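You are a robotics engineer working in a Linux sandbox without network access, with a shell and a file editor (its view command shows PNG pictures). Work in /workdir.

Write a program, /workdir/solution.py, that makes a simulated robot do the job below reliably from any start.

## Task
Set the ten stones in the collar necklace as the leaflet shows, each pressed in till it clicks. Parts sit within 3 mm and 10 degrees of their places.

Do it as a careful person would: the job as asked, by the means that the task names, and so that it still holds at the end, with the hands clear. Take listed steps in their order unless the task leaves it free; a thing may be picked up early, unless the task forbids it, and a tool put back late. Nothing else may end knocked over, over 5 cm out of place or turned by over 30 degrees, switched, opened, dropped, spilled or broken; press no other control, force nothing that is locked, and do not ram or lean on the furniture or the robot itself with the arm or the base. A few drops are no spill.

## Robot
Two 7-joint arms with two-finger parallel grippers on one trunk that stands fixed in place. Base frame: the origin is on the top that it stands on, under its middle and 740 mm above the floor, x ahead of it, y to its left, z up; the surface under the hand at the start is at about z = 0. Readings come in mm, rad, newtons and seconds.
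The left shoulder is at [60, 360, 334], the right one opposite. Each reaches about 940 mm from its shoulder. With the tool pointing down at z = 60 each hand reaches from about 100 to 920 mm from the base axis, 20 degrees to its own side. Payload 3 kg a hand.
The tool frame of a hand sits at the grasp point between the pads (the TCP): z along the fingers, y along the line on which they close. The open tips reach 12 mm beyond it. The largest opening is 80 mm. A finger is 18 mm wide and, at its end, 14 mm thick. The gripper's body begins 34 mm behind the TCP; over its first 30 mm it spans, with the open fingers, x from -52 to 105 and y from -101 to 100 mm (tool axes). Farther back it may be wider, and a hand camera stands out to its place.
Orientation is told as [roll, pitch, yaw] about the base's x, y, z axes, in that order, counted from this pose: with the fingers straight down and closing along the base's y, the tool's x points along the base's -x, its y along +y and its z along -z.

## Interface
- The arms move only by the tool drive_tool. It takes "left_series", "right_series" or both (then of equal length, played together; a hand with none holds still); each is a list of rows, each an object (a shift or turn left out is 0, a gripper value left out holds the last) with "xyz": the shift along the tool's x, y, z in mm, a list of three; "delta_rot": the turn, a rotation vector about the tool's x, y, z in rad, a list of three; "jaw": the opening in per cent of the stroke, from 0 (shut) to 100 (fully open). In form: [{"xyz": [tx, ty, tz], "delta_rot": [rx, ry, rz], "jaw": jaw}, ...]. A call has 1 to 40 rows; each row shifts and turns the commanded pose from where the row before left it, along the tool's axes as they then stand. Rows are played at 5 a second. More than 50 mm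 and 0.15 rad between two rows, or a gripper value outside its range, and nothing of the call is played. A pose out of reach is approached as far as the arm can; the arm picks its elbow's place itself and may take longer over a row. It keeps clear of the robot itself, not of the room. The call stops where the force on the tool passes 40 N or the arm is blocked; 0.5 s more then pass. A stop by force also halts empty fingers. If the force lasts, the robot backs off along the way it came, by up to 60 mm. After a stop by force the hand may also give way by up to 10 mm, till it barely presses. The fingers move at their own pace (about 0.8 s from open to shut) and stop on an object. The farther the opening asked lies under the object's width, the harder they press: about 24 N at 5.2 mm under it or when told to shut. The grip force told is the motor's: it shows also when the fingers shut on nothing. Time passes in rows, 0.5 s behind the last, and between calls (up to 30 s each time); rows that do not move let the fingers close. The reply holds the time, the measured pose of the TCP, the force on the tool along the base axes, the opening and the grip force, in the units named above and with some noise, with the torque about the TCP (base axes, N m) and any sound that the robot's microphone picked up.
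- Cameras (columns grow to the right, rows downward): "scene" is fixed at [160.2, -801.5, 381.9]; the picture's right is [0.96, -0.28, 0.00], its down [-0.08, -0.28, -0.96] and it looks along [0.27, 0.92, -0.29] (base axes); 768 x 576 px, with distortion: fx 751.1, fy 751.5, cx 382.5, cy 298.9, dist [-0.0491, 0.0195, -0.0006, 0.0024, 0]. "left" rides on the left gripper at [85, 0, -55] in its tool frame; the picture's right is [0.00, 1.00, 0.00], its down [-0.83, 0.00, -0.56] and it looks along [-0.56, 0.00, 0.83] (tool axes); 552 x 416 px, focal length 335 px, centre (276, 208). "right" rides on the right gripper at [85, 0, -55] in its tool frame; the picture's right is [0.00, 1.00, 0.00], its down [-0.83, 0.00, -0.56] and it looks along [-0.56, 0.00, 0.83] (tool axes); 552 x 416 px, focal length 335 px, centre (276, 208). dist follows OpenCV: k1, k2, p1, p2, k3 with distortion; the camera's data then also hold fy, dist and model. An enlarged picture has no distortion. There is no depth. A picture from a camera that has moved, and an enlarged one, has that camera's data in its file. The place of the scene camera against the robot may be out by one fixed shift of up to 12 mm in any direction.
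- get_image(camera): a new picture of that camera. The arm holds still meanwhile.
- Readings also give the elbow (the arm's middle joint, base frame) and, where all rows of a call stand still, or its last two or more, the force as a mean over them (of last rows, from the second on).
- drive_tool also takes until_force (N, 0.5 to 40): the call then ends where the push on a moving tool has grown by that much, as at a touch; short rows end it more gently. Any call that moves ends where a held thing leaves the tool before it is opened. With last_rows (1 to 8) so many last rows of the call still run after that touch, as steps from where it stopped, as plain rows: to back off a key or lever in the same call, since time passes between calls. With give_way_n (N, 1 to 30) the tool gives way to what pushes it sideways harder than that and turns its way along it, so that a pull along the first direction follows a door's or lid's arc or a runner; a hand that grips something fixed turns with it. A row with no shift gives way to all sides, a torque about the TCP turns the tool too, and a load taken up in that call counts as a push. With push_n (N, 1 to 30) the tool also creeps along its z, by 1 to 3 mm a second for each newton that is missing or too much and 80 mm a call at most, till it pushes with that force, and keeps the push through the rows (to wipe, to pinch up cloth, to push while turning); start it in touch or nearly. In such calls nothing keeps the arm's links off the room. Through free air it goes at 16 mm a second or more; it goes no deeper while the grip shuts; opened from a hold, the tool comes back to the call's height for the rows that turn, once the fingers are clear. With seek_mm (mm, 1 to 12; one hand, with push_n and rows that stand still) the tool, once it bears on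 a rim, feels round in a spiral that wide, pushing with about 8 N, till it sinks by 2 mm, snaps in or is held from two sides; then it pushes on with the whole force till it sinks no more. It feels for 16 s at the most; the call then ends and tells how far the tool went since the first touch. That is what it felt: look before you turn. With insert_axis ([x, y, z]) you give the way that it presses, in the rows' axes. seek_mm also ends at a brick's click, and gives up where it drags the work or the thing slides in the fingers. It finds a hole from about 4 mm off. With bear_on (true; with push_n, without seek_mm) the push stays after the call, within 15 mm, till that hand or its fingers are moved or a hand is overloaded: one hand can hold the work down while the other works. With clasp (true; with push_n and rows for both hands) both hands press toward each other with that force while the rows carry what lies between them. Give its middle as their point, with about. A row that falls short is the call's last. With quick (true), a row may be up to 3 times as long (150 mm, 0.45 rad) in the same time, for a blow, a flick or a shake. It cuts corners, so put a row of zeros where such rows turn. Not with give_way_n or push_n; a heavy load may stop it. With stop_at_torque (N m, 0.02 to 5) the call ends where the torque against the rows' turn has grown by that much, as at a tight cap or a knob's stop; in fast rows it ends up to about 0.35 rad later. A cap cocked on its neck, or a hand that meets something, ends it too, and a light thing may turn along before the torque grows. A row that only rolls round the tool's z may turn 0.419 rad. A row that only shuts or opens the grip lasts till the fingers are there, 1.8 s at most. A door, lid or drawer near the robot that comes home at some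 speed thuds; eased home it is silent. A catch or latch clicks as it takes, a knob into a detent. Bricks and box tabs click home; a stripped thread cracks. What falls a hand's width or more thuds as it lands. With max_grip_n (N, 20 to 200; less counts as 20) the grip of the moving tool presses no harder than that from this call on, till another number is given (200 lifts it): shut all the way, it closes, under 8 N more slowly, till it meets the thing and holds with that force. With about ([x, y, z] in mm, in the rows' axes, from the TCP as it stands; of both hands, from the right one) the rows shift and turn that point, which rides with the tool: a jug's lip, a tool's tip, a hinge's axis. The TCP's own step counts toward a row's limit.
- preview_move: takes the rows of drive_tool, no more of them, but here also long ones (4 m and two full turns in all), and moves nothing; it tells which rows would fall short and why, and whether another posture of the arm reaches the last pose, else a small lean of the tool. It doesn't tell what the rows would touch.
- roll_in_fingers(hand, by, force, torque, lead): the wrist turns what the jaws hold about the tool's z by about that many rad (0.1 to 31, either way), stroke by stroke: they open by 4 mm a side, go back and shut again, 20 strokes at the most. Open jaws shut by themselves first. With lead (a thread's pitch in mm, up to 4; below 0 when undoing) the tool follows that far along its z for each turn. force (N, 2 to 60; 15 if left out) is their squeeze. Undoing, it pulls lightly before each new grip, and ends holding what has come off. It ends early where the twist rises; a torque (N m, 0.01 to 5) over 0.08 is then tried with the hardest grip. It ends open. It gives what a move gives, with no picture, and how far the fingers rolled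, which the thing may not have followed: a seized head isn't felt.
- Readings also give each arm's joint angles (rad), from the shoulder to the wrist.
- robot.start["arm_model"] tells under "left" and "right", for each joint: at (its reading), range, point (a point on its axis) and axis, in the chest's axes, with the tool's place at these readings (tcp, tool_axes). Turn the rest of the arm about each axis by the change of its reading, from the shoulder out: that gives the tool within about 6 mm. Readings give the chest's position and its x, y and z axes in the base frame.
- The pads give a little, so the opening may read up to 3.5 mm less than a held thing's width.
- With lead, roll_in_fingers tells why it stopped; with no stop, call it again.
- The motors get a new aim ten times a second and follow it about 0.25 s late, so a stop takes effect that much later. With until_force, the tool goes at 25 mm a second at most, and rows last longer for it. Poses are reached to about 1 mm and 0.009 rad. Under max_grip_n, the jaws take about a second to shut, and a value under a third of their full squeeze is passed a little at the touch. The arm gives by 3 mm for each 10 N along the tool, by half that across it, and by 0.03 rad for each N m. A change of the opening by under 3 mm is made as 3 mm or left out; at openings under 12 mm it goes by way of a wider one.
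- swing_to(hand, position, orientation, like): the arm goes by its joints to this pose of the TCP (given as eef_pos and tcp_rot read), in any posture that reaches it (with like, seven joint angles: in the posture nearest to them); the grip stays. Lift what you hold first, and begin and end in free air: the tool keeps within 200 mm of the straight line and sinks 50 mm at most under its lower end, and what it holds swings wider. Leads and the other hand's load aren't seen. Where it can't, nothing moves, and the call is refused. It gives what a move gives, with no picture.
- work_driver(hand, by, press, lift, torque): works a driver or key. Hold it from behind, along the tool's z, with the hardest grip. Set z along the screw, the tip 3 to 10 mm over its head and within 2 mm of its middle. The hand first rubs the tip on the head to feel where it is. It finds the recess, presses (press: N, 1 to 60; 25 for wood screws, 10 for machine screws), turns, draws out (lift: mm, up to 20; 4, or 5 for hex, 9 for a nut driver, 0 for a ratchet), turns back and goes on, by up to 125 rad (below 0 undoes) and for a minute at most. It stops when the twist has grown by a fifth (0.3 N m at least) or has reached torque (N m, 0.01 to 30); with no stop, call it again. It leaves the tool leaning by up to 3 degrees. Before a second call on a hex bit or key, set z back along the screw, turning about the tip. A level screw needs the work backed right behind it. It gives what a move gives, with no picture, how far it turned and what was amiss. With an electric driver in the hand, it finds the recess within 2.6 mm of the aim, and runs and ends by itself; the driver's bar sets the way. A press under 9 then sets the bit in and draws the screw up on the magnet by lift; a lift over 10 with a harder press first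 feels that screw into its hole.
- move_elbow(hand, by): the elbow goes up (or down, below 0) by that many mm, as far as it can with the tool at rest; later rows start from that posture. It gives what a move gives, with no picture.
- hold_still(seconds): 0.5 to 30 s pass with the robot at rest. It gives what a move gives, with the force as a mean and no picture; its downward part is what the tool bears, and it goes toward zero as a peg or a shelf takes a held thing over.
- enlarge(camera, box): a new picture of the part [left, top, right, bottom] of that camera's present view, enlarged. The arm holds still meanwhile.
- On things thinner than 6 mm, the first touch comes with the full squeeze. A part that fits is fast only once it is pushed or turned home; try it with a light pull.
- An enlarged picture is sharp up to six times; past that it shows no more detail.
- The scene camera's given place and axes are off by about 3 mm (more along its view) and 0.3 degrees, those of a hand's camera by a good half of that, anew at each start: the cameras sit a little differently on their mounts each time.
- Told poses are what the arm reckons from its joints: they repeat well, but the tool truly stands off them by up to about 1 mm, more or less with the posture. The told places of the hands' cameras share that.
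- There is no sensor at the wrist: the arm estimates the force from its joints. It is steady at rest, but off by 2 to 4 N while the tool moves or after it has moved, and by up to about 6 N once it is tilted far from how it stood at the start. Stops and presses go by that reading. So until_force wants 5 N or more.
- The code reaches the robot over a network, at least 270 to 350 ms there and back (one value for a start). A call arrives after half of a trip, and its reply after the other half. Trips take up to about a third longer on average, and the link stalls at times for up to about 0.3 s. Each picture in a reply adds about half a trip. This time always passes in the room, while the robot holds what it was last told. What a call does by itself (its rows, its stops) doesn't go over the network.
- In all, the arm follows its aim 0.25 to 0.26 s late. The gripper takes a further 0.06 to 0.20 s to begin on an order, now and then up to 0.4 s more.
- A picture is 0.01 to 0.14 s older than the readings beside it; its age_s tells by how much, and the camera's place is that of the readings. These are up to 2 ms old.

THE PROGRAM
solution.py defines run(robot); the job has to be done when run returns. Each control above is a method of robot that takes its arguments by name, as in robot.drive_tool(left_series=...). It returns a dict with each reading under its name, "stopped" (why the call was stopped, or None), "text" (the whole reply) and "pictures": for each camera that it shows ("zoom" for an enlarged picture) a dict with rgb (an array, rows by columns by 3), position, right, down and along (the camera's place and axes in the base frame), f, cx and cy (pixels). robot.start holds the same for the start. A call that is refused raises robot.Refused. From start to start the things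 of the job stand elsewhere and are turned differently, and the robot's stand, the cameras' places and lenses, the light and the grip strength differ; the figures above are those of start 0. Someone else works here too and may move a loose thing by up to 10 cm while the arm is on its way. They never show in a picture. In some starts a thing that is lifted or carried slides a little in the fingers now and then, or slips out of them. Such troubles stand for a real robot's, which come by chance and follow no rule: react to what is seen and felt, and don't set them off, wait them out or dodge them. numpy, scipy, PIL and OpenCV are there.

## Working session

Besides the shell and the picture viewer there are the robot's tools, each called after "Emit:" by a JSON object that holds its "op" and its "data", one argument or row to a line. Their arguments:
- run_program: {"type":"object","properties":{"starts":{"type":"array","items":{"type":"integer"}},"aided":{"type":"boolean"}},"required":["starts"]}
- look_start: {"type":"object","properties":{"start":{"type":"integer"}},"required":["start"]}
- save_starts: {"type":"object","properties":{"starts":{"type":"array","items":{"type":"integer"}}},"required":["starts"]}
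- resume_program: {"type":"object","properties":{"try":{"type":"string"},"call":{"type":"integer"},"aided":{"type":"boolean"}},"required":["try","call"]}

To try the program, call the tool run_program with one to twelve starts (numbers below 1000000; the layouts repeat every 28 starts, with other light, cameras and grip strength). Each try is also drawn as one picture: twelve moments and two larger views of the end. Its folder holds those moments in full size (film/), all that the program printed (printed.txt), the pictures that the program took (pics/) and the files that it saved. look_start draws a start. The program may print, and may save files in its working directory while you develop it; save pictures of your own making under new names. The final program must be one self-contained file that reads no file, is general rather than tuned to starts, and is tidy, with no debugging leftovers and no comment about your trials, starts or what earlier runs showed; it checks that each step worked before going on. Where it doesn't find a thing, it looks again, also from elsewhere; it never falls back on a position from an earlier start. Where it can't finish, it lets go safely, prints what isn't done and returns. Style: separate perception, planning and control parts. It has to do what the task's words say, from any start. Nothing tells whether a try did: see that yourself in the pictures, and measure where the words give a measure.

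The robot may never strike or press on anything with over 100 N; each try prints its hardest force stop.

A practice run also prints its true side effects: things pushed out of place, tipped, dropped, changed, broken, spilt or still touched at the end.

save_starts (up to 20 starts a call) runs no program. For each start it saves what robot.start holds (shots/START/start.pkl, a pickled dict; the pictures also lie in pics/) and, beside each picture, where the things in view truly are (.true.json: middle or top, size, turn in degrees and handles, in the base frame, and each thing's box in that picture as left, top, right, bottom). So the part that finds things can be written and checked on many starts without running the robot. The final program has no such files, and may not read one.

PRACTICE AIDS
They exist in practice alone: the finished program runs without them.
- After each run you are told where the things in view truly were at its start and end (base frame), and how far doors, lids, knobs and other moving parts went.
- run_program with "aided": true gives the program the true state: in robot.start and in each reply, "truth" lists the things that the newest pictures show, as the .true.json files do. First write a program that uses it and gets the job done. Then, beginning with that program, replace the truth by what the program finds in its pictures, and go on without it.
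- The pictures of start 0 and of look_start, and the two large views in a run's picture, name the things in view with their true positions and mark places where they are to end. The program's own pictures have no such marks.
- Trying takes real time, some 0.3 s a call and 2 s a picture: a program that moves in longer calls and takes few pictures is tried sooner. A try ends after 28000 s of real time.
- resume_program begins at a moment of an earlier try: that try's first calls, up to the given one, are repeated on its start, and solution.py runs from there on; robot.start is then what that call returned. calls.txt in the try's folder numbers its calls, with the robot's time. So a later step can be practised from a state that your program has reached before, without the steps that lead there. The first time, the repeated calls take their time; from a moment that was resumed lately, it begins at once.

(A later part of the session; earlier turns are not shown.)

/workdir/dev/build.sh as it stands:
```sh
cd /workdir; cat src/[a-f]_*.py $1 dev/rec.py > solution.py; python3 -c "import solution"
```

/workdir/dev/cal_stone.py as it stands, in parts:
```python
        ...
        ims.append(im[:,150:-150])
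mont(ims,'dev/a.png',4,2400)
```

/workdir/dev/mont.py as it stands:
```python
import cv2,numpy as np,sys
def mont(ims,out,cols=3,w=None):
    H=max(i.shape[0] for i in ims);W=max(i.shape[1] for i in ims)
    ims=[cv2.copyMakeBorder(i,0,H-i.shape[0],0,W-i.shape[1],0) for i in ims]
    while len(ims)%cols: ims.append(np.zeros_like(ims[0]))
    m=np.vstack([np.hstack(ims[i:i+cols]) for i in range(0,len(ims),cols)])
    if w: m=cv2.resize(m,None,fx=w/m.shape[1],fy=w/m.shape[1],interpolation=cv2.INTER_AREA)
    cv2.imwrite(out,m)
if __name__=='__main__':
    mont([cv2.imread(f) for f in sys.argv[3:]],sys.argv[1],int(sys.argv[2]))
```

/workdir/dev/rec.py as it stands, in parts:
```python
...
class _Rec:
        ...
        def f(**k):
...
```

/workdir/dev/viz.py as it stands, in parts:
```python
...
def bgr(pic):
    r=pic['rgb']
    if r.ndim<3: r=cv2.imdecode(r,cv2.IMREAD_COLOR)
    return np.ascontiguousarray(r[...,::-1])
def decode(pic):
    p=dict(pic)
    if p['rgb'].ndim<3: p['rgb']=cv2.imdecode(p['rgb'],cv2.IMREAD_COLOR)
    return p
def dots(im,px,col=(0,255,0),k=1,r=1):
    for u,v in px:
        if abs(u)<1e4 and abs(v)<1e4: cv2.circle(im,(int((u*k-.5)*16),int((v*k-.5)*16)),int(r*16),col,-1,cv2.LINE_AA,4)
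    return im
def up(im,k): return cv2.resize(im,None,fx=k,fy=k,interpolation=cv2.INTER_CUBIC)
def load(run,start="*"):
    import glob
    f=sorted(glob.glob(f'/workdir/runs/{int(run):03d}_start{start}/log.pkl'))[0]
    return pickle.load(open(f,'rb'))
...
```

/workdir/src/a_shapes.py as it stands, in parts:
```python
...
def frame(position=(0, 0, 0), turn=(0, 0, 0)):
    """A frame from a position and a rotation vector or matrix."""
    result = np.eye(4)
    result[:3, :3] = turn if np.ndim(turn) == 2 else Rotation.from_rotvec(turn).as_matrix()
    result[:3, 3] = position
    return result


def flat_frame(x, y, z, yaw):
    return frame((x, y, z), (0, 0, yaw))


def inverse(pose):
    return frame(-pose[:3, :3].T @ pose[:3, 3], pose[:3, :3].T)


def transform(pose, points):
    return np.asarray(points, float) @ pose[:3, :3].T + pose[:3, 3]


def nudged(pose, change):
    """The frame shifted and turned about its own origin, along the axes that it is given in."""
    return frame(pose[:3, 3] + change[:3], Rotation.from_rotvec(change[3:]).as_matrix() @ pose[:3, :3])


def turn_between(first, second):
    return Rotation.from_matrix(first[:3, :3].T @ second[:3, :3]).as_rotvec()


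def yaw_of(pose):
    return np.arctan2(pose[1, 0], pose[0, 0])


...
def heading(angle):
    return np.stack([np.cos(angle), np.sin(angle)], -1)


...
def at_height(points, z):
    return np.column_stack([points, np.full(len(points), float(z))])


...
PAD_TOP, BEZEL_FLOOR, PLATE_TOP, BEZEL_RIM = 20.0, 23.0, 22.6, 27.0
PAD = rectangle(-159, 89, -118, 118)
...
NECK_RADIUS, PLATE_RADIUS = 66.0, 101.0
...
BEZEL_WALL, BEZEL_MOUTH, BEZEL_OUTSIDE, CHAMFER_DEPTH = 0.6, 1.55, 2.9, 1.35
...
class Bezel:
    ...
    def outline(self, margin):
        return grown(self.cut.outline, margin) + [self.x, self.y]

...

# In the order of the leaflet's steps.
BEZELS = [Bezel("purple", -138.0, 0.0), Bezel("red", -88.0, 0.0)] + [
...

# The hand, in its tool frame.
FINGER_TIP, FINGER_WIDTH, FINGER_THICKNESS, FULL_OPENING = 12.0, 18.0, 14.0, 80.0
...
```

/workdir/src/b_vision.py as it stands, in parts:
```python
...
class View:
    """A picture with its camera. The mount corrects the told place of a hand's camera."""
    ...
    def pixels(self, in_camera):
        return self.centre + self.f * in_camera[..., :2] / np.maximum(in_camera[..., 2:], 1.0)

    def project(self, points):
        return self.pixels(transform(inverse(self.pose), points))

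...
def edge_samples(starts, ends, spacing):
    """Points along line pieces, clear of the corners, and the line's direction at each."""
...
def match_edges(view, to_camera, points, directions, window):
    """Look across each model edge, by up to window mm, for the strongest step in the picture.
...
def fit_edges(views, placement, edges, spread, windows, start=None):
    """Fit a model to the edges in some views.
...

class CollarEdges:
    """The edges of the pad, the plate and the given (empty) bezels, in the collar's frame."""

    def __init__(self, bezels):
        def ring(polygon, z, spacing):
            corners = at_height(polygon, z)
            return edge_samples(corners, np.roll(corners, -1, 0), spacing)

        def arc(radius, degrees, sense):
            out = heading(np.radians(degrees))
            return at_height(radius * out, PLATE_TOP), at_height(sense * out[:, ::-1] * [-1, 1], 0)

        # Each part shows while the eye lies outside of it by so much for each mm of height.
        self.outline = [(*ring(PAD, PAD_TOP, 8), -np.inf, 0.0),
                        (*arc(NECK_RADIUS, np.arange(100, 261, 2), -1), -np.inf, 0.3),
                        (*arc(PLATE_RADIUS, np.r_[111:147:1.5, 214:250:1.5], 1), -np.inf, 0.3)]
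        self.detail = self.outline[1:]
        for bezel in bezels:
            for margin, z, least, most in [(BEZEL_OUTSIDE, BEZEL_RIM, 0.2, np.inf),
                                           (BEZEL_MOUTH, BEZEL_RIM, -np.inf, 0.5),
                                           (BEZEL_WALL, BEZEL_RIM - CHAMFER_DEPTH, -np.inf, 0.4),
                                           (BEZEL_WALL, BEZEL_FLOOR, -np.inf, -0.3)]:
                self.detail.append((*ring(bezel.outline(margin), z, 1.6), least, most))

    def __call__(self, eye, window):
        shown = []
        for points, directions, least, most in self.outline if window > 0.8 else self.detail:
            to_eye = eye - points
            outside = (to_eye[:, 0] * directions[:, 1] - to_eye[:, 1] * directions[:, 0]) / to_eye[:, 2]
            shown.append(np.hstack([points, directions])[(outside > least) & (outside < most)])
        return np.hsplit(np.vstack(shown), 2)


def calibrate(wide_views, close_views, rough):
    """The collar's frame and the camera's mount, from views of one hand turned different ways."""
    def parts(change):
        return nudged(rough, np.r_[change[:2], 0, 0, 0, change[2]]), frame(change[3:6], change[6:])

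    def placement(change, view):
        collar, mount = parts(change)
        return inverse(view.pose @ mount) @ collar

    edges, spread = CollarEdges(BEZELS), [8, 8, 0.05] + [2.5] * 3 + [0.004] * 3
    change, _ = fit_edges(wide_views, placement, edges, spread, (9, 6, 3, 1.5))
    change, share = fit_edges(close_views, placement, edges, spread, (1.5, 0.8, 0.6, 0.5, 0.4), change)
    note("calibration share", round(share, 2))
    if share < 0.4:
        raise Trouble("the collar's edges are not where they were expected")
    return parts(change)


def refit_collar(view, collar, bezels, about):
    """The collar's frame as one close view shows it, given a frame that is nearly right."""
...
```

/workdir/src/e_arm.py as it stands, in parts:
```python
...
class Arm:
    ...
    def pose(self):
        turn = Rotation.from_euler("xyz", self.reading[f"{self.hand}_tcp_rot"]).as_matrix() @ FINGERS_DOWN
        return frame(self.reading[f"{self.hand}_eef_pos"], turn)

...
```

```bash
cd /workdir && grep -v -e ' lying ' -e '####' -e ' pv ' -e '>>  snap' runs/012_start3/printed.txt | cut -c1-170; cat > dev/t5.py <<'EOF'
from viz import *
D=load(sys.argv[1],sys.argv[2])
for h in('left','right'):
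    E=[e for e in D['log'] if e['cam']==h and 'calibrate' in e['who']]
    W=[S.View(decode(e['pic']),gap=80) for e in E if e['pic']['f']<340];Z=[S.View(decode(e['pic']),gap=80) for e in E if e['pic']['f']>340]
    rough=S.flat_frame(394,-41,0,0)
    def parts(change): return S.nudged(rough, np.r_[change[:2], 0, 0, 0, change[2]]), S.frame(change[3:6], change[6:])
    def placement(change, view):
        collar, mount = parts(change); return S.inverse(view.pose @ mount) @ collar
    ed=S.CollarEdges(S.BEZELS);sp=[8,8,.05]+[2.5]*3+[.004]*3
    c,sh=S.fit_edges(W,placement,ed,sp,(9,6,3,1.5));print(c,sh)
    c,sh=S.fit_edges(Z,placement,ed,sp,(1.5,.8,.6,.5,.4),c);print(c,sh)
    col,m=parts(c)
    for k,v in enumerate(Z):
        v.pose=v.pose@m;cc,sh=S.refit_collar(v,col,S.BEZELS,col[:3,3]);p=[-70,0,25]
        print(h,k,S.transform(cc,p)-S.transform(col,p),S.turn_between(col,cc)*1000,round(sh,2),np.round([e for e in E if e['pic']['f']>340][k]['reading'][h+'_joint angles'],2))
EOF
python3 dev/t5.py 12 9
```

```text
[  8    16] collar [392. -38.] 0.0 leaflet [542.  12.] -2.0
[ 29    37] calibration share 0.77
[ 29    37] calibrated left 4 [396.16 -38.9 ] -0.01 [-1.01  2.16  1.97] [-4.   0.3  2.5]
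[ 53    66] calibration share 0.59
[ 53    66] calibrated right 4 [396.37 -39.17] 0.02 [-1.77  0.87  3.03] [ 4.  -1.   0.3]
[ 81   104] ----- middle purple stone
[ 82   108] grip 0 left [334.21 166.54  18.4    0.     0.    -2.41] 18.4 0.91 4
[ 88   119] gap 17.1 width 18.4 force 34.1
[ 90   124] held purple [ 1.73  0.27 -0.12] [ 0.  -0.3  0.1] [0.93 0.94 0.94 0.33 0.34 0.24 0.19 0.94 0.94]
[ 92   127] held purple [ 0.21  0.08 -0.12] [-0.1 -0.1  0. ] [0.94 0.84 0.81 0.37 0.36 0.25 0.13 0.83 0.84]
[ 93   127] hover collar [-0.07 -0.09  0.01] 0.65
[ 96   132] entry [256.22 -39.46  41.67   0.     0.01  -0.26] lag [-0.12 -0.44 -0.17] short 1.13 [ 0.48 -0.44] [1.0, 1.3, 5.9]
[ 97   134] press 5.5 -0.07 [ 0.08 -0.04] [-1.0, 5.1, 16.6] snap
[101   139] seated middle purple stone [-0.36 -0.11  0.43] [ 0.2 -0.2  0.2] 0.95 0.95
[101   139] ----- middle red stone
[104   148] grip 0 right [ 426.94 -213.39   18.4     0.      0.      0.77] 21.0 0.87 4
[110   158] gap 19.4 width 21.0 force 33.9
[112   161] held red [-0.71  1.17  1.18] [-0.3  0.2 -0.4] [0.93 0.93 0.93 0.93 0.93]
[114   164] held red [-0.38 -0.19 -0.1 ] [-0.1 -0.  -0.1] [0.91 0.9  0.91 0.39 0.48]
[115   164] hover collar [-0.03  0.14  0.94] 0.8
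[118   169] entry [309.19 -39.67  41.76   0.    -0.     0.01] lag [0.21 0.47 0.24] short 1.34 [-0.19  0.17] [-2.4, -1.4, 3.8]
[119   171] press 5.5 0.44 [ 0.01 -0.03] [-5.3, -6.0, 16.6] 
[120   172] press 8.0 -0.56 [-0.29 -0.43] [-6.5, -5.1, 17.1] snap
[124   177] seated middle red stone [-0.18 -0.13  1.12] [-0.2  0.  -0.1] 0.96 0.97
[124   177] ----- left pink stone
[127   185] grip 0 left [402.    94.68  18.4    0.     0.    -1.57] 16.4 0.27 4
[133   196] gap 15.2 width 16.4 force 33.4
[135   200] held pink [1.65 0.74 0.09] [-0.4 -0.   0.2] [0.91 0.89 0.89]
[137   202] held pink [ 0.41 -0.19 -0.27] [-0.  -0.1 -0.2] [0.89 0.91 0.85]
[138   202] hover collar [-0.26 -0.19 -0.08] 0.57
[141   207] entry [276.15  -3.72  41.22   0.     0.    -0.26] lag [ 0.35 -0.28 -0.02] short 0.98 [ 0.15 -0.08] [2.2, 2.1, 8.8]
[142   209] press 5.5 -0.02 [0.25 0.02] [-0.6, 5.4, 18.0] snap
[146   214] seated left pink stone [-0.72  0.1   0.72] [ 0.2  0.  -0.1] 0.96 0.95
[146   214] ----- right pink stone
[149   223] grip 0 right [ 476.38 -238.01   18.4     0.      0.     -0.11] 16.4 0.22 4
[155   233] gap 15.2 width 16.4 force 33.9
[157   237] held pink [-0.51  0.76  0.71] [-0.3  0.  -0.1] [0.91 0.91 0.9 ]
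[159   240] held pink [ 0.5  -0.47  0.38] [-0.1  0.1  0.1] [0.89 0.9  0.9 ]
[160   240] hover collar [0.39 0.26 0.45] 0.56
[163   245] entry [279.35 -75.53  40.86   0.     0.     0.26] lag [-0.25  0.13  0.84] short 2.04 [-0.15  0.53] [-1.5, -1.7, 3.6]
[166   248] held pink [-0.12  0.05 -0.64] [-0.1  0.3 -0.2] [0.92 0.96 0.96]
[167   248] hover collar [0.33 0.2  0.46] 0.58
[170   253] entry [279.36 -75.71  41.5    0.01  -0.     0.26] lag [ 0.14 -0.09  0.6 ] short 1.6 [ 0.04 -0.29] [-1.2, -0.6, 4.7]
[171   255] press 5.5 0.3 [-0.56  0.21] [-2.5, -4.2, 19.5] snap
[175   260] seated right pink stone [-0.47 -0.    1.35] [-0.2  0.2 -0. ] 0.96 0.99
[175   260] ----- left green stone
[179   270] grip 0 left [237.79 114.63  18.4    0.     0.    -1.39] 21.2 2.0 4
[185   281] gap 20.1 width 21.2 force 34.2
[187   286] held green [ 1.36  2.3  -0.07] [-0.1  0.  -0.2] [0.9  0.91 0.91]
[189   291] held green [ 0.53  0.82 -1.66] [ 0.8 -1.   0.1] [0.87 0.89 0.89]
[190   291] hover collar [-0.27 -0.33 -0.3 ] 0.47
[194   297] entry [313.27  -0.49  42.87  -0.02  -0.01  -0.78] lag [-0.17 -0.81  0.43] short 0.13 [ 0.73 -1.11] [3.5, -0.1, 0.8]
[195   299] press 5.5 -1.37 [ 1.03 -1.31] [1.8, 2.8, 11.2] snap
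[199   304] seated left green stone [-0.18  0.02  0.26] [-0.  -0.5  0.3] 0.92 0.98
[199   304] ----- right green stone
[203   314] grip 0 right [ 333.41 -199.87   18.4     0.      0.      1.05] 18.0 1.44 4
[209   324] gap 16.7 width 18.0 force 34.0
[211   327] held green [ 0.37  0.09 -0.84] [-1.9 -0.4  0.5] [0.87 0.87 0.87]
[213   330] held green [ 0.42 -0.47  1.04] [ 1.  -0.5 -1. ] [0.86 0.88 0.87]
[214   330] hover collar [-0.39  0.42  0.67] 0.54
[217   335] entry [315.56 -76.45  42.25   0.02   0.02   1.58] lag [-0.56 -0.05  0.35] short 0.55 [ 0.14 -0.05] [-2.1, 0.0, 3.5]
[218   337] press 5.5 -0.25 [-0.26  0.55] [-1.7, -1.4, 14.4] snap
[222   342] seated right green stone [-0.27  0.09  0.76] [-0.2 -0.4  0.8] 0.87 0.98
[222   342] ----- left yellow stone
[226   352] grip 0 left [400.62 147.05  18.4    0.     0.    -0.78] 17.0 0.07 4
[232   362] gap 15.6 width 17.0 force 33.4
[234   366] held yellow [-0.1   0.62  0.37] [-0.3 -0.2  0.1] [0.91 0.33 0.29]
[236   369] held yellow [ 0.11 -0.02 -0.42] [ 0.1  0.  -0.3] [0.93 0.22 0.21]
[237   369] hover collar [-0.37 -0.32 -0.03] 0.35
[240   374] entry [370.77  46.03  41.72   0.     0.    -0.52] lag [0.73 0.07 0.48] short 3.78 [ 0.23 -0.13] [0.5, 3.9, 12.1]
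[243   377] held yellow [0.17 0.2  0.65] [-0.2 -0.4  0.1] [0.91 0.21 0.25]
[244   377] hover collar [-0.32 -0.37 -0.05] 0.36
[247   382] entry [370.79  45.8   41.05   0.     0.01  -0.52] lag [ 0.51 -0.2   0.35] short 4.45 [ 0.61 -0.5 ] [-0.9, 2.8, 14.2]
[250   385] held yellow [ 0.18 -0.18 -0.44] [-0.  -0.  -0.1] [0.91 0.92 0.85]
[251   385] hover collar [-0.55 -0.27 -0.22] 0.37
[254   390] entry [371.44  45.48  41.31   0.     0.01  -0.52] lag [ 0.36 -0.28  0.19] short 4.19 [ 0.26 -0.38] [-1.5, 2.5, 12.1]
[257   394] held yellow [ 0.46 -0.08  0.2 ] [-0.1 -0.5  0.3] [0.91 0.29 0.3 ]
[258   394] hover collar [-0.37 -0.24  0.04] 0.33
[261   399] entry [369.22  46.85  41.37  -0.     0.02  -0.52] lag [ 0.38 -0.45  0.43] short 1.53 [-0.82 -2.35] [-1.6, -4.8, 7.0]
[262   401] press 5.5 0.93 [-0.42 -2.55] [-4.5, -3.2, 18.2] 
[263   402] press 8.0 0.13 [-1.02 -2.85] [-6.8, -1.2, 24.1] snap
[267   408] seated left yellow stone [ 0.22 -0.36  0.51] [-1.  -0.1 -0.3] 0.32 0.74
[267   408] ----- right yellow stone
[269   412] grip 0 left [  95.67 -132.32   18.4     0.      0.     -1.61] 16.4 1.12 4
[275   422] gap 15.2 width 16.4 force 33.9
[277   426] held yellow [1.04 0.51 0.36] [-0.5 -0.1  0. ] [0.89 0.29 0.26]
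[279   429] held yellow [-0.03  0.18 -0.66] [-0.  -0.   0.4] [0.91 0.47 0.53]
[280   429] hover collar [-0.18 -0.11 -0.5 ] 0.48
[283   434] entry [ 370.59 -125.71   41.4     0.      0.01   -0.27] lag [0.31 0.01 0.3 ] short 4.0 [ 0.41 -0.39] [1.1, -0.1, 9.4]
[286   437] held yellow [0.47 0.12 0.34] [-0.5 -0.   0. ] [0.92 0.51 0.51]
[287   437] hover collar [-0.04 -0.04 -0.31] 0.44
[290   442] entry [ 370.41 -125.75   41.25    0.      0.02   -0.27] lag [ 0.39  0.45 -0.25] short 4.25 [ 0.69 -0.05] [0.5, 1.5, 9.4]
[293   446] held yellow [-0.29  0.7  -0.65] [-0.2  0.   0.1] [0.9  0.55 0.51]
[294   446] hover collar [-0.04  0.22 -0.26] 0.47
[297   450] entry [ 371.92 -126.53   41.96    0.      0.02   -0.27] lag [-0.12 -0.57  0.04] short 3.64 [-0.12 -0.77] [2.8, 0.2, 7.7]
[300   454] held yellow [ 0.17 -1.02  1.08] [-0.1 -0.  -0.3] [0.93 0.5  0.51]
[301   454] hover collar [-0.09 -0.02 -0.22] 0.47
[304   459] entry [ 369.42 -125.1    40.91    0.      0.02   -0.27] lag [-0.42  0.2  -0.01] short 1.79 [-1.32  1.  ] [-0.4, 4.5, 5.5]
[305   461] press 5.5 1.59 [-1.32  1.  ] [-3.0, 8.9, 16.1] 
[306   462] press 8.0 0.59 [-1.42  1.6 ] [-5.7, 13.8, 22.2] snap
[310   468] seated right yellow stone [-0.02  0.19 -0.02] [-0.8  1.1  2.5] 0.2 0.68
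[310   468] ----- left blue stone
[313   476] grip 0 right [293.12 285.87  18.4    0.     0.     1.6 ] 16.4 2.43 4
[319   489] gap 15.2 width 16.4 force 34.1
[321   494] held blue [0.36 0.12 0.73] [-0.2 -0.2  0.3] [0.92 0.94 0.89]
[323   496] held blue [-0.43 -0.6   0.47] [ 0.1 -0.2 23.9] [0.9  0.92 0.93]
[324   496] hover collar [0.26 0.06 0.41] 0.58
[328   502] entry [340.28  28.12  40.9    0.     0.     0.36] lag [ 0.02 -0.02 -0.3 ] short 3.5 [-0.28 -0.32] [-2.7, -5.3, 13.8]
[331   506] held blue [ 1.02  0.64 -0.61] [ 2.6 -1.9  4.9] [0.93 0.93 0.93]
[332   506] hover collar [-0.22 -0.58  0.15] 0.59
[335   511] entry [339.64  27.28  41.27  -0.02   0.05   0.27] lag [-0.44  0.42 -0.47] short 1.33 [-0.34  0.02] [-3.0, -2.4, 6.3]
[336   512] press 5.5 0.13 [-0.54 -0.38] [-8.5, -7.7, 18.4] snap
[340   517] seated left blue stone [-0.95 -0.73  1.01] [ 0.3 -0.1  1.4] 0.93 0.97
[340   517] ----- right blue stone
[342   521] grip 0 right [ 356.41 -376.54   18.4     0.      0.      0.02] 17.0 1.17 4
[348   532] gap 15.6 width 17.0 force 33.6
[350   537] held blue [-0.94  0.97  0.82] [ 0.4  0.  -0.7] [0.94 0.95 0.95]
[352   540] held blue [-0.02  0.14  0.1 ] [ 0.1 -0.1  0.6] [0.91 0.89 0.89]
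[353   540] hover collar [ 0.36 -0.12  0.32] 0.46
[356   545] entry [ 341.04 -107.91   41.2    -0.01   -0.      0.  ] lag [0.16 0.31 0.1 ] short 1.9 [-1.24  0.81] [-4.8, 3.7, 6.4]
[357   547] press 5.5 0.6 [-1.44  1.21] [-9.6, 3.9, 17.7] snap
[361   552] seated right blue stone [-1.02  0.77  0.71] [-0.4 -0.2 -0.3] 0.97 0.94
not set: []
[ 1.945  0.522 -0.003  1.829 -1.218  1.592 -0.008  0.     0.001] 0.9139633286318759
[ 1.903  0.542 -0.003  1.531 -0.196  0.869 -0.004  0.001  0.001] 0.7900285526026796
left 0 [ 0.114  0.067 -0.146] [ 0.413 -0.613 -0.248] 0.87 [ 0.39  0.23  0.62  2.45 -0.27  0.52  1.82]
left 1 [ 0.09   0.045 -0.08 ] [ 0.419 -0.401 -0.427] 0.64 [ 0.39  0.23  0.62  2.45 -0.27  0.52  1.82]
left 2 [ 0.081  0.068 -0.111] [ 0.131 -0.195  0.006] 0.64 [ 0.39  0.23  0.62  2.45 -0.27  0.52  1.82]
left 3 [-0.025 -0.08  -0.019] [ 0.481 -1.542  0.475] 0.92 [ 0.9   0.06  0.08  2.65 -0.02  0.44  0.79]
left 4 [-0.034 -0.064  0.007] [-0.419  0.039  1.049] 0.65 [ 0.9   0.06  0.08  2.65 -0.02  0.44  0.79]
left 5 [ 0.068 -0.058 -0.147] [ 0.399 -0.16   0.637] 0.8 [ 0.9   0.06  0.08  2.65 -0.02  0.44  0.79]
left 6 [ 0.035  0.061 -0.131] [-0.048 -1.691 -0.26 ] 0.89 [ 0.96  0.23  0.12  2.39 -0.06  0.53  0.92]
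left 7 [ 0.026  0.031 -0.039] [-0.286 -0.44  -0.164] 0.71 [ 0.96  0.23  0.12  2.39 -0.06  0.53  0.92]
left 8 [ 0.024  0.046 -0.185] [ 0.48  -0.284  0.608] 0.66 [ 0.96  0.23  0.12  2.39 -0.06  0.53  0.92]
left 9 [ 0.039 -0.088 -0.075] [-0.292 -0.914  0.05 ] 0.93 [ 0.72  0.14  0.24  2.54 -0.08  0.47 -0.28]
left 10 [ 0.06  -0.191 -0.332] [-0.399 -0.711  0.271] 0.62 [ 0.72  0.14  0.24  2.54 -0.08  0.47 -0.28]
left 11 [0.05  0.016 0.108] [ 0.068 -0.052 -0.46 ] 0.56 [ 0.72  0.14  0.24  2.54 -0.08  0.47 -0.28]
[ 1.406  1.655  0.004 -1.273  1.1    0.127 -0.004  0.003 -0.   ] 0.9
[ 1.104  1.754 -0.006 -1.191  1.902 -1.151 -0.001  0.003 -0.   ] 0.3356164383561644
right 0 [ 0.112  0.027 -0.495] [ 1.12  -0.892  2.575] 0.36 [ 0.12  0.04  0.79  2.69 -0.09  0.42  1.6 ]
right 1 [-0.177 -0.44   0.145] [-0.764  0.074  3.172] 0.46 [ 0.12  0.04  0.79  2.69 -0.09  0.42  1.6 ]
right 2 [ 0.291  0.215 -0.024] [-0.223 -0.002 -1.478] 0.47 [ 0.12  0.04  0.79  2.69 -0.09  0.42  1.6 ]
right 3 [-0.341 -0.451  0.569] [-3.592  0.762  2.197] 0.37 [ 0.73 -0.1   0.12  2.85  0.04  0.38  0.61]
right 4 [-0.28  -1.033  0.27 ] [-0.262 -0.833  8.431] 0.74 [ 0.73 -0.1   0.12  2.85  0.04  0.38  0.61]
right 5 [0.029 0.15  0.014] [ 1.356  0.36  -1.543] 0.56 [ 0.73 -0.1   0.12  2.85  0.04  0.38  0.61]
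right 6 [ 0.108 -0.217 -0.277] [-0.577 -1.111  3.424] 0.4 [ 0.78  0.08  0.2   2.62 -0.03  0.45  0.81]
right 7 [-0.178 -0.302 -0.096] [ 0.07  -1.269  0.277] 0.47 [ 0.78  0.08  0.2   2.62 -0.03  0.45  0.81]
right 8 [ 0.071 -0.101 -0.001] [ 0.648  0.178 -1.553] 0.5 [ 0.78  0.08  0.2   2.62 -0.03  0.45  0.81]
right 9 [ 0.084 -0.344 -0.46 ] [0.2   0.448 1.14 ] 0.4 [ 0.67 -0.01  0.19  2.74  0.01  0.41 -0.46]
right 10 [-0.203 -0.828  0.07 ] [ 1.857 -0.255  3.052] 0.51 [ 0.67 -0.01  0.19  2.74  0.01  0.41 -0.46]
right 11 [0.063 0.084 0.029] [ 0.161  0.169 -1.213] 0.52 [ 0.67 -0.01  0.19  2.74  0.01  0.41 -0.46]
```

View /workdir/runs/012_start3/film.png

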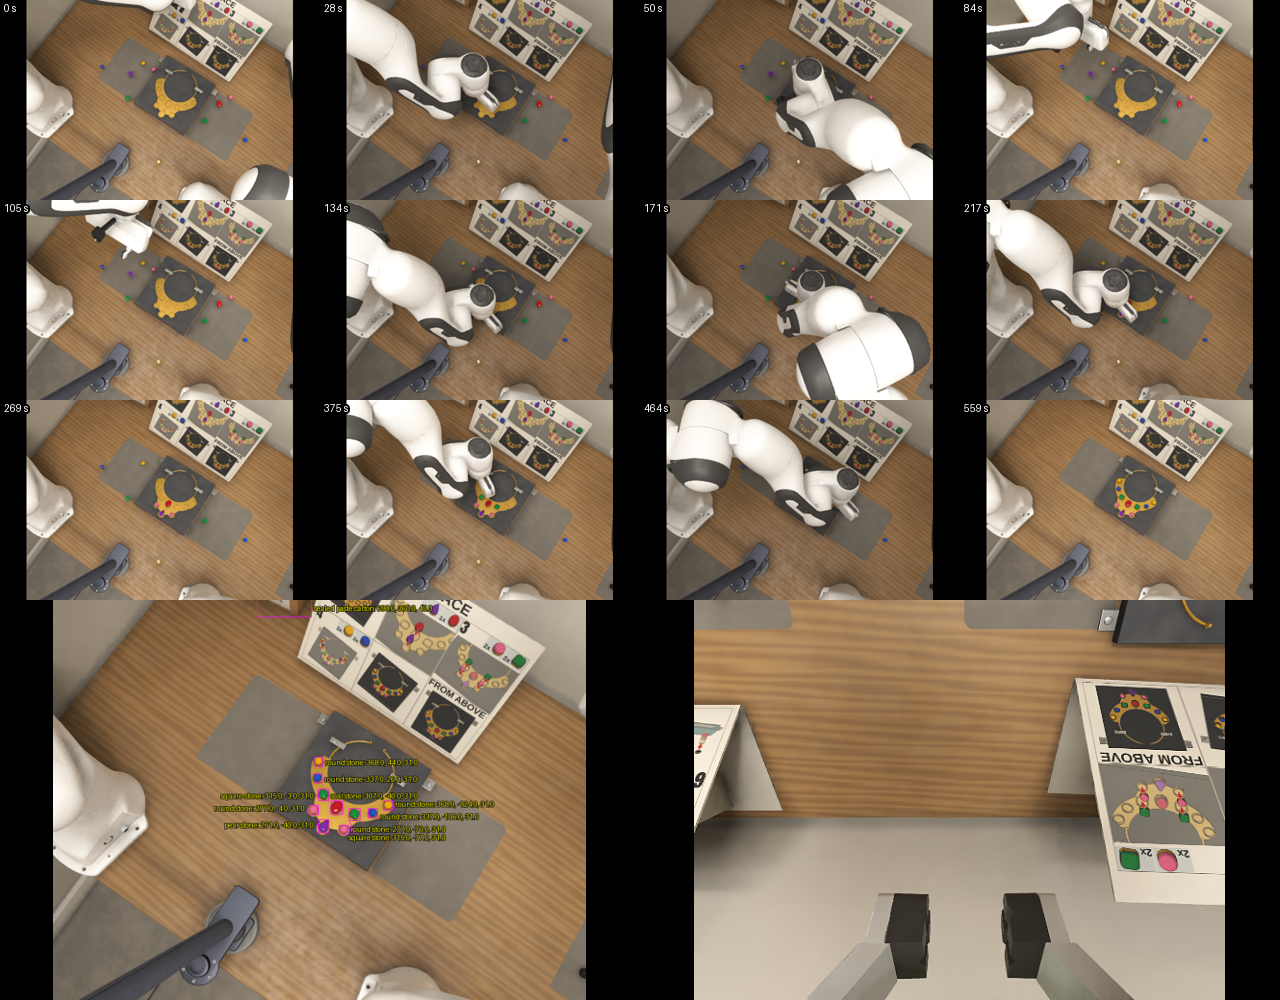

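```bash
cd /workdir && python3 - <<'EOF'
p='src/a_shapes.py';s=open(p).read()
a=s.index('# In the order of the leaflet');b=s.index('# The hand, in its tool frame')
s=s[:a]+'''# In the order of the leaflet's steps; pairs by their distance from the neck's middle and their angle.
BEZELS = [Bezel("purple", -138.0, 0.0), Bezel("red", -88.0, 0.0)] + [
    Bezel(colour, -radius * np.cos(np.radians(degrees)), side * radius * np.sin(np.radians(degrees)))
    for colour, radius, degrees in [("pink", 123, 17), ("green", 88, 25), ("yellow", 88, 72), ("blue", 88, 49)]
    for side in (1, -1)]

'''+s[b:]
open(p,'w').write(s)
EOF
sh dev/build.sh; cat > dev/t5.py <<'EOF'
from viz import *
from scipy.optimize import least_squares
for run,st in((12,9),(12,3),(11,3),(11,9)):
  D=load(run,st)
  for h in('left','right'):
    E=[e for e in D['log'] if e['cam']==h and 'calibrate' in e['who']]
    W=[S.View(decode(e['pic']),gap=80) for e in E if e['pic']['f']<340];Z=[S.View(decode(e['pic']),gap=80) for e in E if e['pic']['f']>340]
    col,m=S.calibrate(W,Z,S.flat_frame(394,-41,0,0));print(run,st,h,col[:2,3],S.yaw_of(col)*1000,m[:3,3],S.turn_between(np.eye(4),m)*1000)
    for v in W+Z: v.pose=v.pose@m
    out=[]
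    for b in S.BEZELS:
        ed=S.CollarEdges([b]);ed.detail=ed.detail[2:]
        c,sh=S.fit_edges(Z,lambda c,v:S.inverse(v.pose)@col@S.frame(c),ed,[1,1,1],(.8,.6,.5,.4));out.append(np.r_[c,sh])
    if run==12: print(np.array(out).T.round(2))
    ed=S.CollarEdges([]);out=[]
    for part in ed.outline:
        pts,d=part[:2];groups=[np.abs(d@u-1)<1e-6 for u in ([1,0,0],[0,1,0],[-1,0,0],[0,-1,0])] if part is ed.outline[0] else [np.ones(len(pts),bool)]
        for g in groups:
            P,Dd=pts[g],d[g];N=np.column_stack([Dd[:,1],-Dd[:,0],0*Dd[:,0]]);A=[];B=[]
            for v in W+Z:
                p,px,nr,_=S.match_edges(v,S.inverse(v.pose)@col,P,Dd,1.5)
                for q,u,w in zip(p,px,nr):
                    n=N[np.argmin(np.linalg.norm(P-q,axis=1))];f=lambda x:(v.project(S.transform(col,x))-u)@w
                    A.append([f(q+n)-f(q),f(q+[0,0,1])-f(q)]);B.append(-f(q))
            if len(A)>10: out.append(least_squares(lambda x:np.r_[np.array(A)@x-B,x*.1],[0,0],loss='cauchy',f_scale=.1).x)
            else: out.append([np.nan]*2)
    print('  outline (out,up)',np.array(out).round(2).tolist())
EOF
python3 dev/t5.py
```

```text
[  0     0] calibration share 0.93
12 9 left [395.894 -40.474] -3.083280944665883 [ 1.606 -0.131  0.848] [-3.339  0.886  0.719]
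[[ 0.05 -0.01  0.01  0.01 -0.   -0.02 -0.07 -0.09 -0.05 -0.06]
 [ 0.01  0.01 -0.01  0.03 -0.01  0.02 -0.05  0.05 -0.04  0.04]
 [ 0.02  0.01 -0.03  0.02  0.01  0.04  0.07  0.06  0.06  0.06]
 [ 0.85  0.96  0.9   0.88  0.93  0.93  0.92  0.93  0.88  0.94]]
  outline (out,up) [[1.34, -0.59], [0.04, -0.48], [0.61, -0.03], [1.03, -1.81], [0.07, -0.03], [-0.02, 0.0]]
[  0     0] calibration share 0.29Traceback (most recent call last):
  File "/workdir/dev/t5.py", line 8, in <module>
    col,m=S.calibrate(W,Z,S.flat_frame(394,-41,0,0));print(run,st,h,col[:2,3],S.yaw_of(col)*1000,m[:3,3],S.turn_between(np.eye(4),m)*1000)
          ~~~~~~~~~~~^^^^^^^^^^^^^^^^^^^^^^^^^^^^^^^
  File "/workdir/solution.py", line 470, in calibrate
    raise Trouble("the collar's edges are not where they were expected")
solution.Trouble: the collar's edges are not where they were expected
```

```bash
cd /workdir && cat > dev/t6.py <<'EOF'
from viz import *
D=load(12,9);h='right'
E=[e for e in D['log'] if e['cam']==h and 'calibrate' in e['who']]
EW=[e for e in E if e['pic']['f']<340];EZ=[e for e in E if e['pic']['f']>340]
W=[S.View(decode(e['pic']),gap=80) for e in EW];Z=[S.View(decode(e['pic']),gap=80) for e in EZ]
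rough=S.flat_frame(394,-41,0,0)
def parts(change): return S.nudged(rough, np.r_[change[:2], 0, 0, 0, change[2]]), S.frame(change[3:6], change[6:])
def placement(change, view):
    collar, mount = parts(change); return S.inverse(view.pose @ mount) @ collar
ed=S.CollarEdges(S.BEZELS);sp=[8,8,.05]+[2.5]*3+[.004]*3
c,sh=S.fit_edges(W,placement,ed,sp,(9,6,3,1.5));print(c,sh)
c,sh=S.fit_edges(Z,placement,ed,sp,(1.5,),c);print(c,sh)
ims=[]
for v,e,win in [(W[0],EW[0],1.5),(W[1],EW[1],1.5),(W[3],EW[3],1.5),(Z[0],EZ[0],.5),(Z[3],EZ[3],.5),(Z[9],EZ[9],.5)]:
    T=placement(c,v);pts,d=ed(S.inverse(T)[:3,3],win)
    im=up(bgr(e['pic']),2);dots(im,v.pixels(S.transform(T,pts)),k=2,r=1.5)
    m=S.match_edges(v,T,pts,d,win);dots(im,m[1],(0,0,255),k=2,r=1.5);ims.append(im)
mont(ims,'dev/a.png',3,2400)
EOF
python3 dev/t6.py
```

```text
[ 1.406  1.655  0.004 -1.273  1.1    0.127 -0.004  0.003 -0.   ] 0.9
[ 1.317  1.668 -0.011 -1.074  2.241 -0.852  0.001  0.003 -0.   ] 0.9830795262267343
```

View /workdir/dev/a.png

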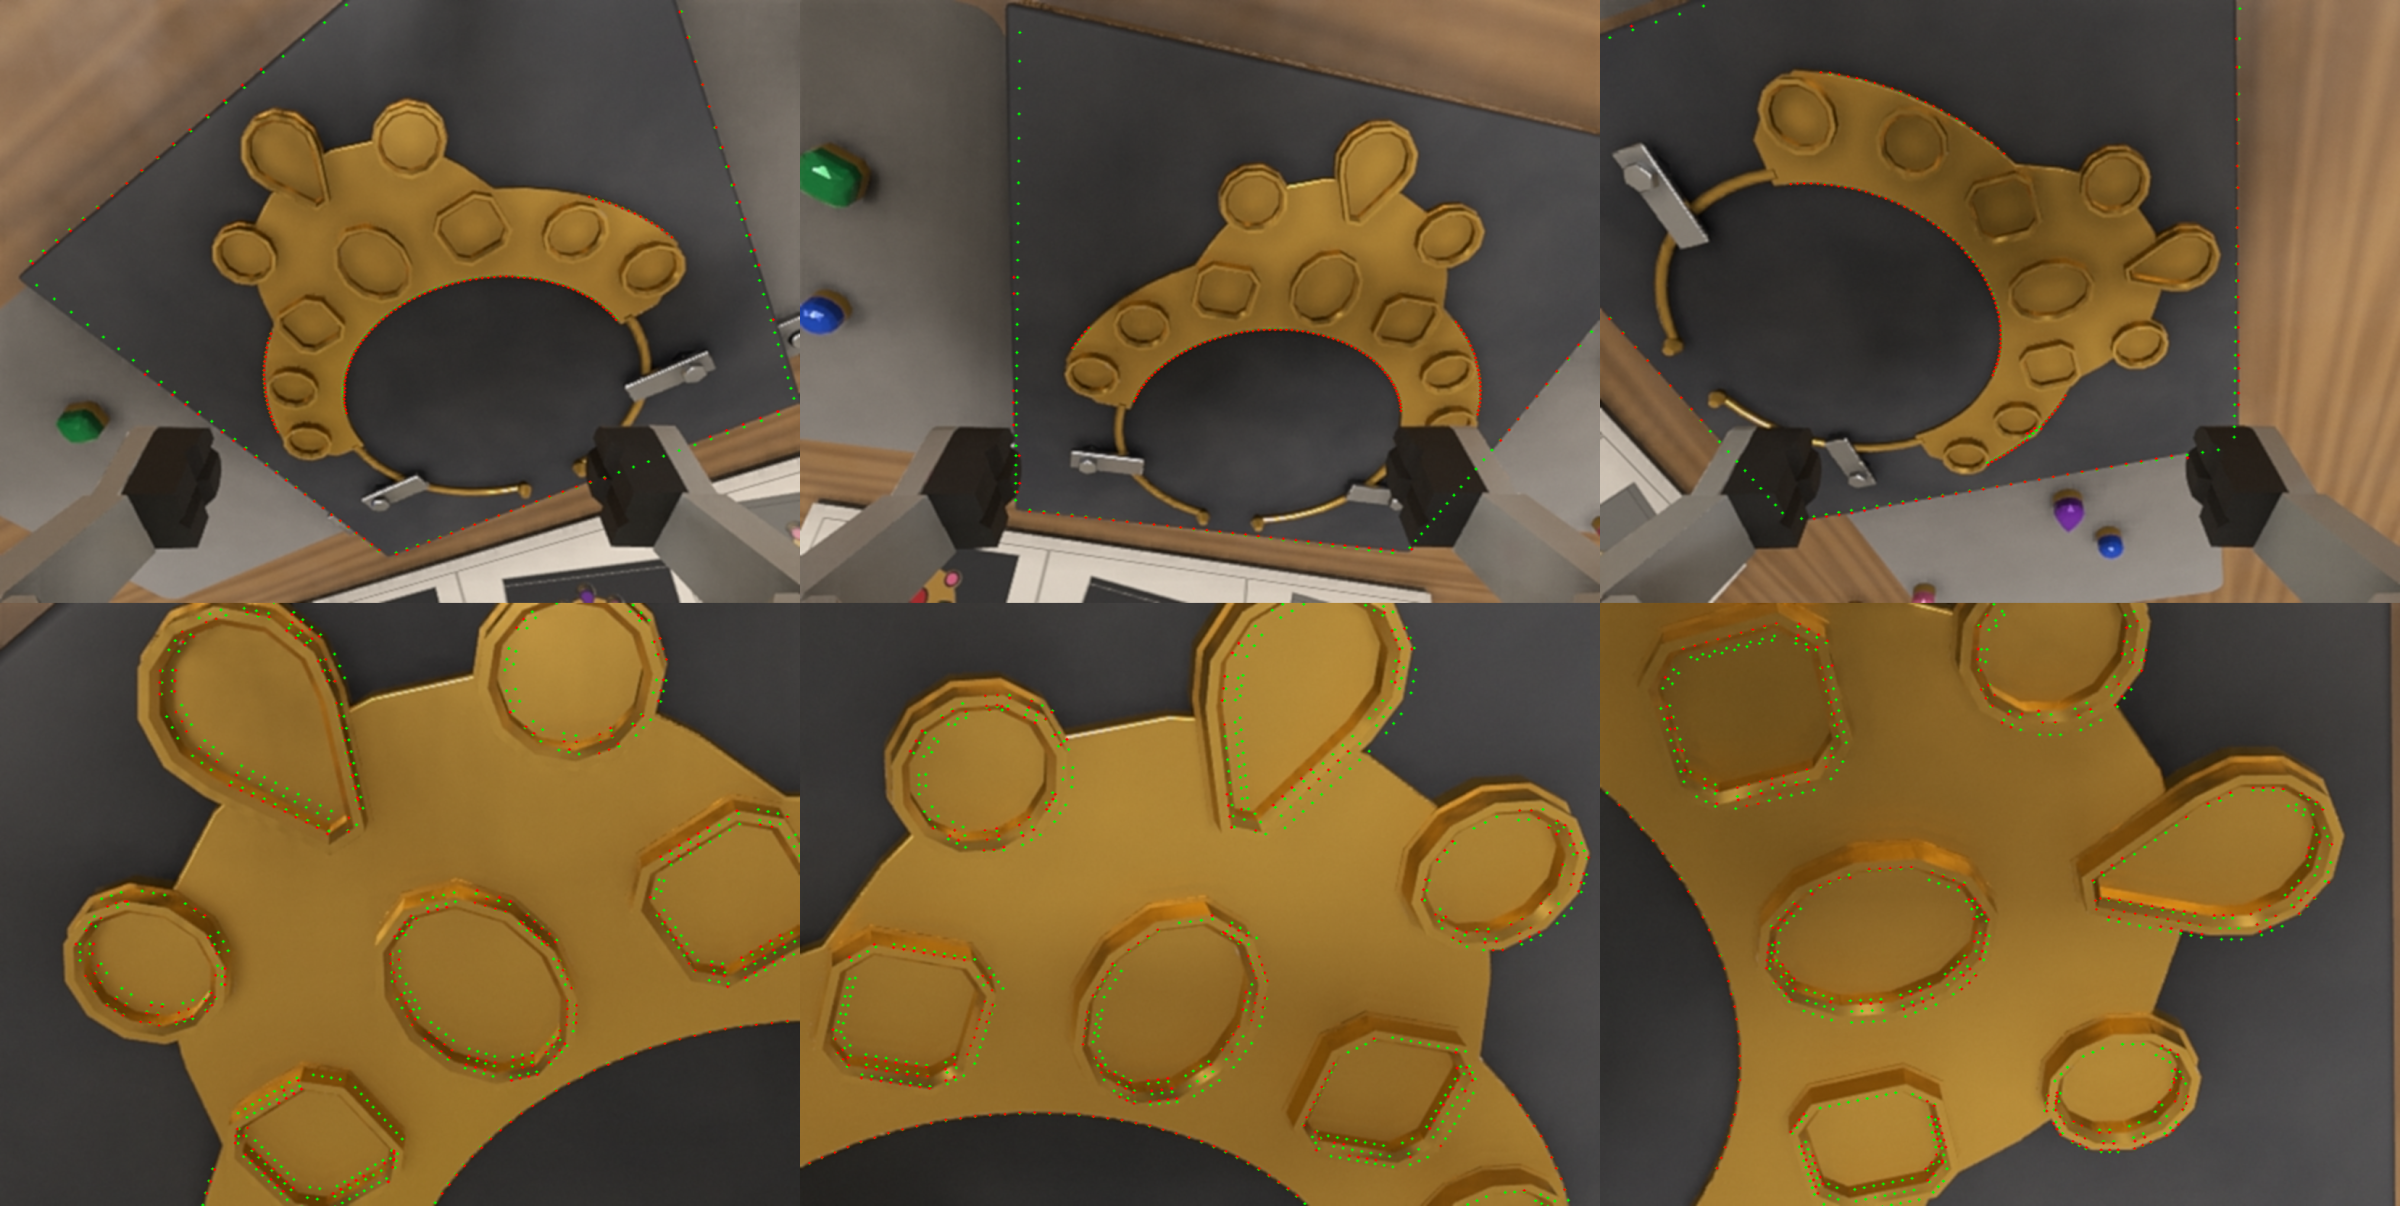

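```bash
cd /workdir && python3 - <<'EOF'
p='src/b_vision.py';s=open(p).read()
a=s.index('class CollarEdges');b=s.index('def calibrate')
s=s[:a]+'''class CollarEdges:
    """The edges of the collar in its own frame: for a wide search those against the dark pad, for a
    narrow one those of the plate and of the given (empty) bezels."""

    def __init__(self, bezels):
        def ring(polygon, z, spacing=1.6, beyond=0.0):
            corners = at_height(polygon, z)
            points, directions = edge_samples(corners, np.roll(corners, -1, 0), spacing)
            wanted = np.hypot(*points[:, :2].T) > beyond
            return points[wanted], directions[wanted]

        def arc(radius, degrees, sense):
            out = heading(np.radians(degrees))
            return at_height(radius * out, PLATE_TOP), at_height(sense * out[:, ::-1] * [-1, 1], 0)

        # Each part shows while the eye lies outside of it by so much, from and to, for each mm of height.
        self.pad = [(*ring(PAD, PAD_TOP, 8), -np.inf, 0.0)]
        arcs = [(*arc(NECK_RADIUS, np.arange(100, 261, 2), -1), -np.inf, 0.3),
                (*arc(PLATE_RADIUS, np.r_[117:147:1.5, 214:244:1.5], 1), -np.inf, 0.3)]
        self.outline, self.detail = list(arcs), list(arcs)
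        for bezel in bezels:
            radius, outside = np.hypot(bezel.x, bezel.y), bezel.outline(BEZEL_OUTSIDE)
            if radius > PLATE_RADIUS:
                self.outline += [(*ring(outside, BEZEL_RIM, 1.2, radius), -np.inf, 0.0),
                                 (*ring(outside, PAD_TOP + 1, 1.2, radius), 0.0, 0.3)]
            for margin, z, least, most in [(BEZEL_OUTSIDE, BEZEL_RIM, 0.2, np.inf),
                                           (BEZEL_MOUTH, BEZEL_RIM, -np.inf, 0.5),
                                           (BEZEL_WALL, BEZEL_RIM - CHAMFER_DEPTH, -np.inf, 0.4),
                                           (BEZEL_WALL, BEZEL_FLOOR, -np.inf, -0.3)]:
                self.detail.append((*ring(bezel.outline(margin), z), least, most))

    def __call__(self, eye, window):
        parts = self.outline + self.pad if window > 4 else self.outline if window > 0.8 else self.detail
        shown = []
        for points, directions, least, most in parts:
            to_eye = eye - points
            outside = (to_eye[:, 0] * directions[:, 1] - to_eye[:, 1] * directions[:, 0]) / to_eye[:, 2]
            shown.append(np.hstack([points, directions])[(outside > least) & (outside < most)])
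        return np.hsplit(np.vstack(shown), 2)


'''+s[b:]
s=s.replace("(9, 6, 3, 1.5))","(9, 6, 4, 3, 2))").replace("(1.5, 0.8, 0.6, 0.5, 0.4), change)","(2, 1.2, 0.6, 0.5, 0.4), change)")
open(p,'w').write(s)
s=open('dev/t5.py').read()
s=s[:s.index("    for v in W+Z: v.pose")]+'''    for g in ((400,-36,.03),(389,-45,-.04)): c2,m2=S.calibrate(W,Z,S.flat_frame(g[0],g[1],0,g[2]));print('      ',c2[:2,3]-col[:2,3])
'''
open('dev/t5.py','w').write(s)
EOF
sh dev/build.sh; python3 dev/t5.py | paste - - - - - - | sed 's/\[  0     0\] calibration//g'
```

```text
 share 0.94	12 9 left [395.894 -40.474] -3.0842570817482695 [ 1.607 -0.128  0.852] [-3.323  0.884  0.719]	 share 0.94	       [ 0. -0.]	 share 0.94	       [-0. -0.]
 share 0.89	12 9 right [395.283 -39.386] 5.197336909895237 [-0.98   2.183 -0.714] [0.557 2.382 0.692]	 share 0.89	       [0. 0.]	 share 0.89	       [-0. -0.]
 share 0.91	12 3 left [396.147 -38.914] -0.17905083315851417 [-0.885  2.293  1.948] [-3.135 -0.33   2.342]	 share 0.91	       [-0.  0.]	 share 0.91	       [ 0. -0.]
 share 0.92	12 3 right [396.389 -39.093] 1.9735220361936499 [-2.361  0.101  3.699] [0.352 2.599 1.364]	 share 0.92	       [0. 0.]	 share 0.92	       [0. 0.]
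 share 0.93	11 3 left [396.046 -38.921] 1.158929413364074 [-0.925  2.372  1.825] [-2.62  -0.451  0.619]	 share 0.93	       [-0.  0.]	 share 0.93	       [-0. -0.]
 share 0.91	11 3 right [396.468 -39.263] 1.694037865624638 [-2.359 -0.214  3.889] [-1.712  1.798  1.234]	 share 0.91	       [0. 0.]	 share 0.91	       [-0. -0.]
 share 0.93	11 9 left [395.766 -39.962] 4.4518377963137254 [ 0.756 -0.112  0.759] [-2.665  5.572 -5.634]	 share 0.93	       [0. 0.]	 share 0.93	       [-0.  0.]
 share 0.89	11 9 right [395.38  -39.787] 1.6275291384322792 [-0.575  2.312 -0.535] [ 1.084 -0.919  3.308]	 share 0.89	       [0. 0.]	 share 0.89	       [-0. -0.]
```

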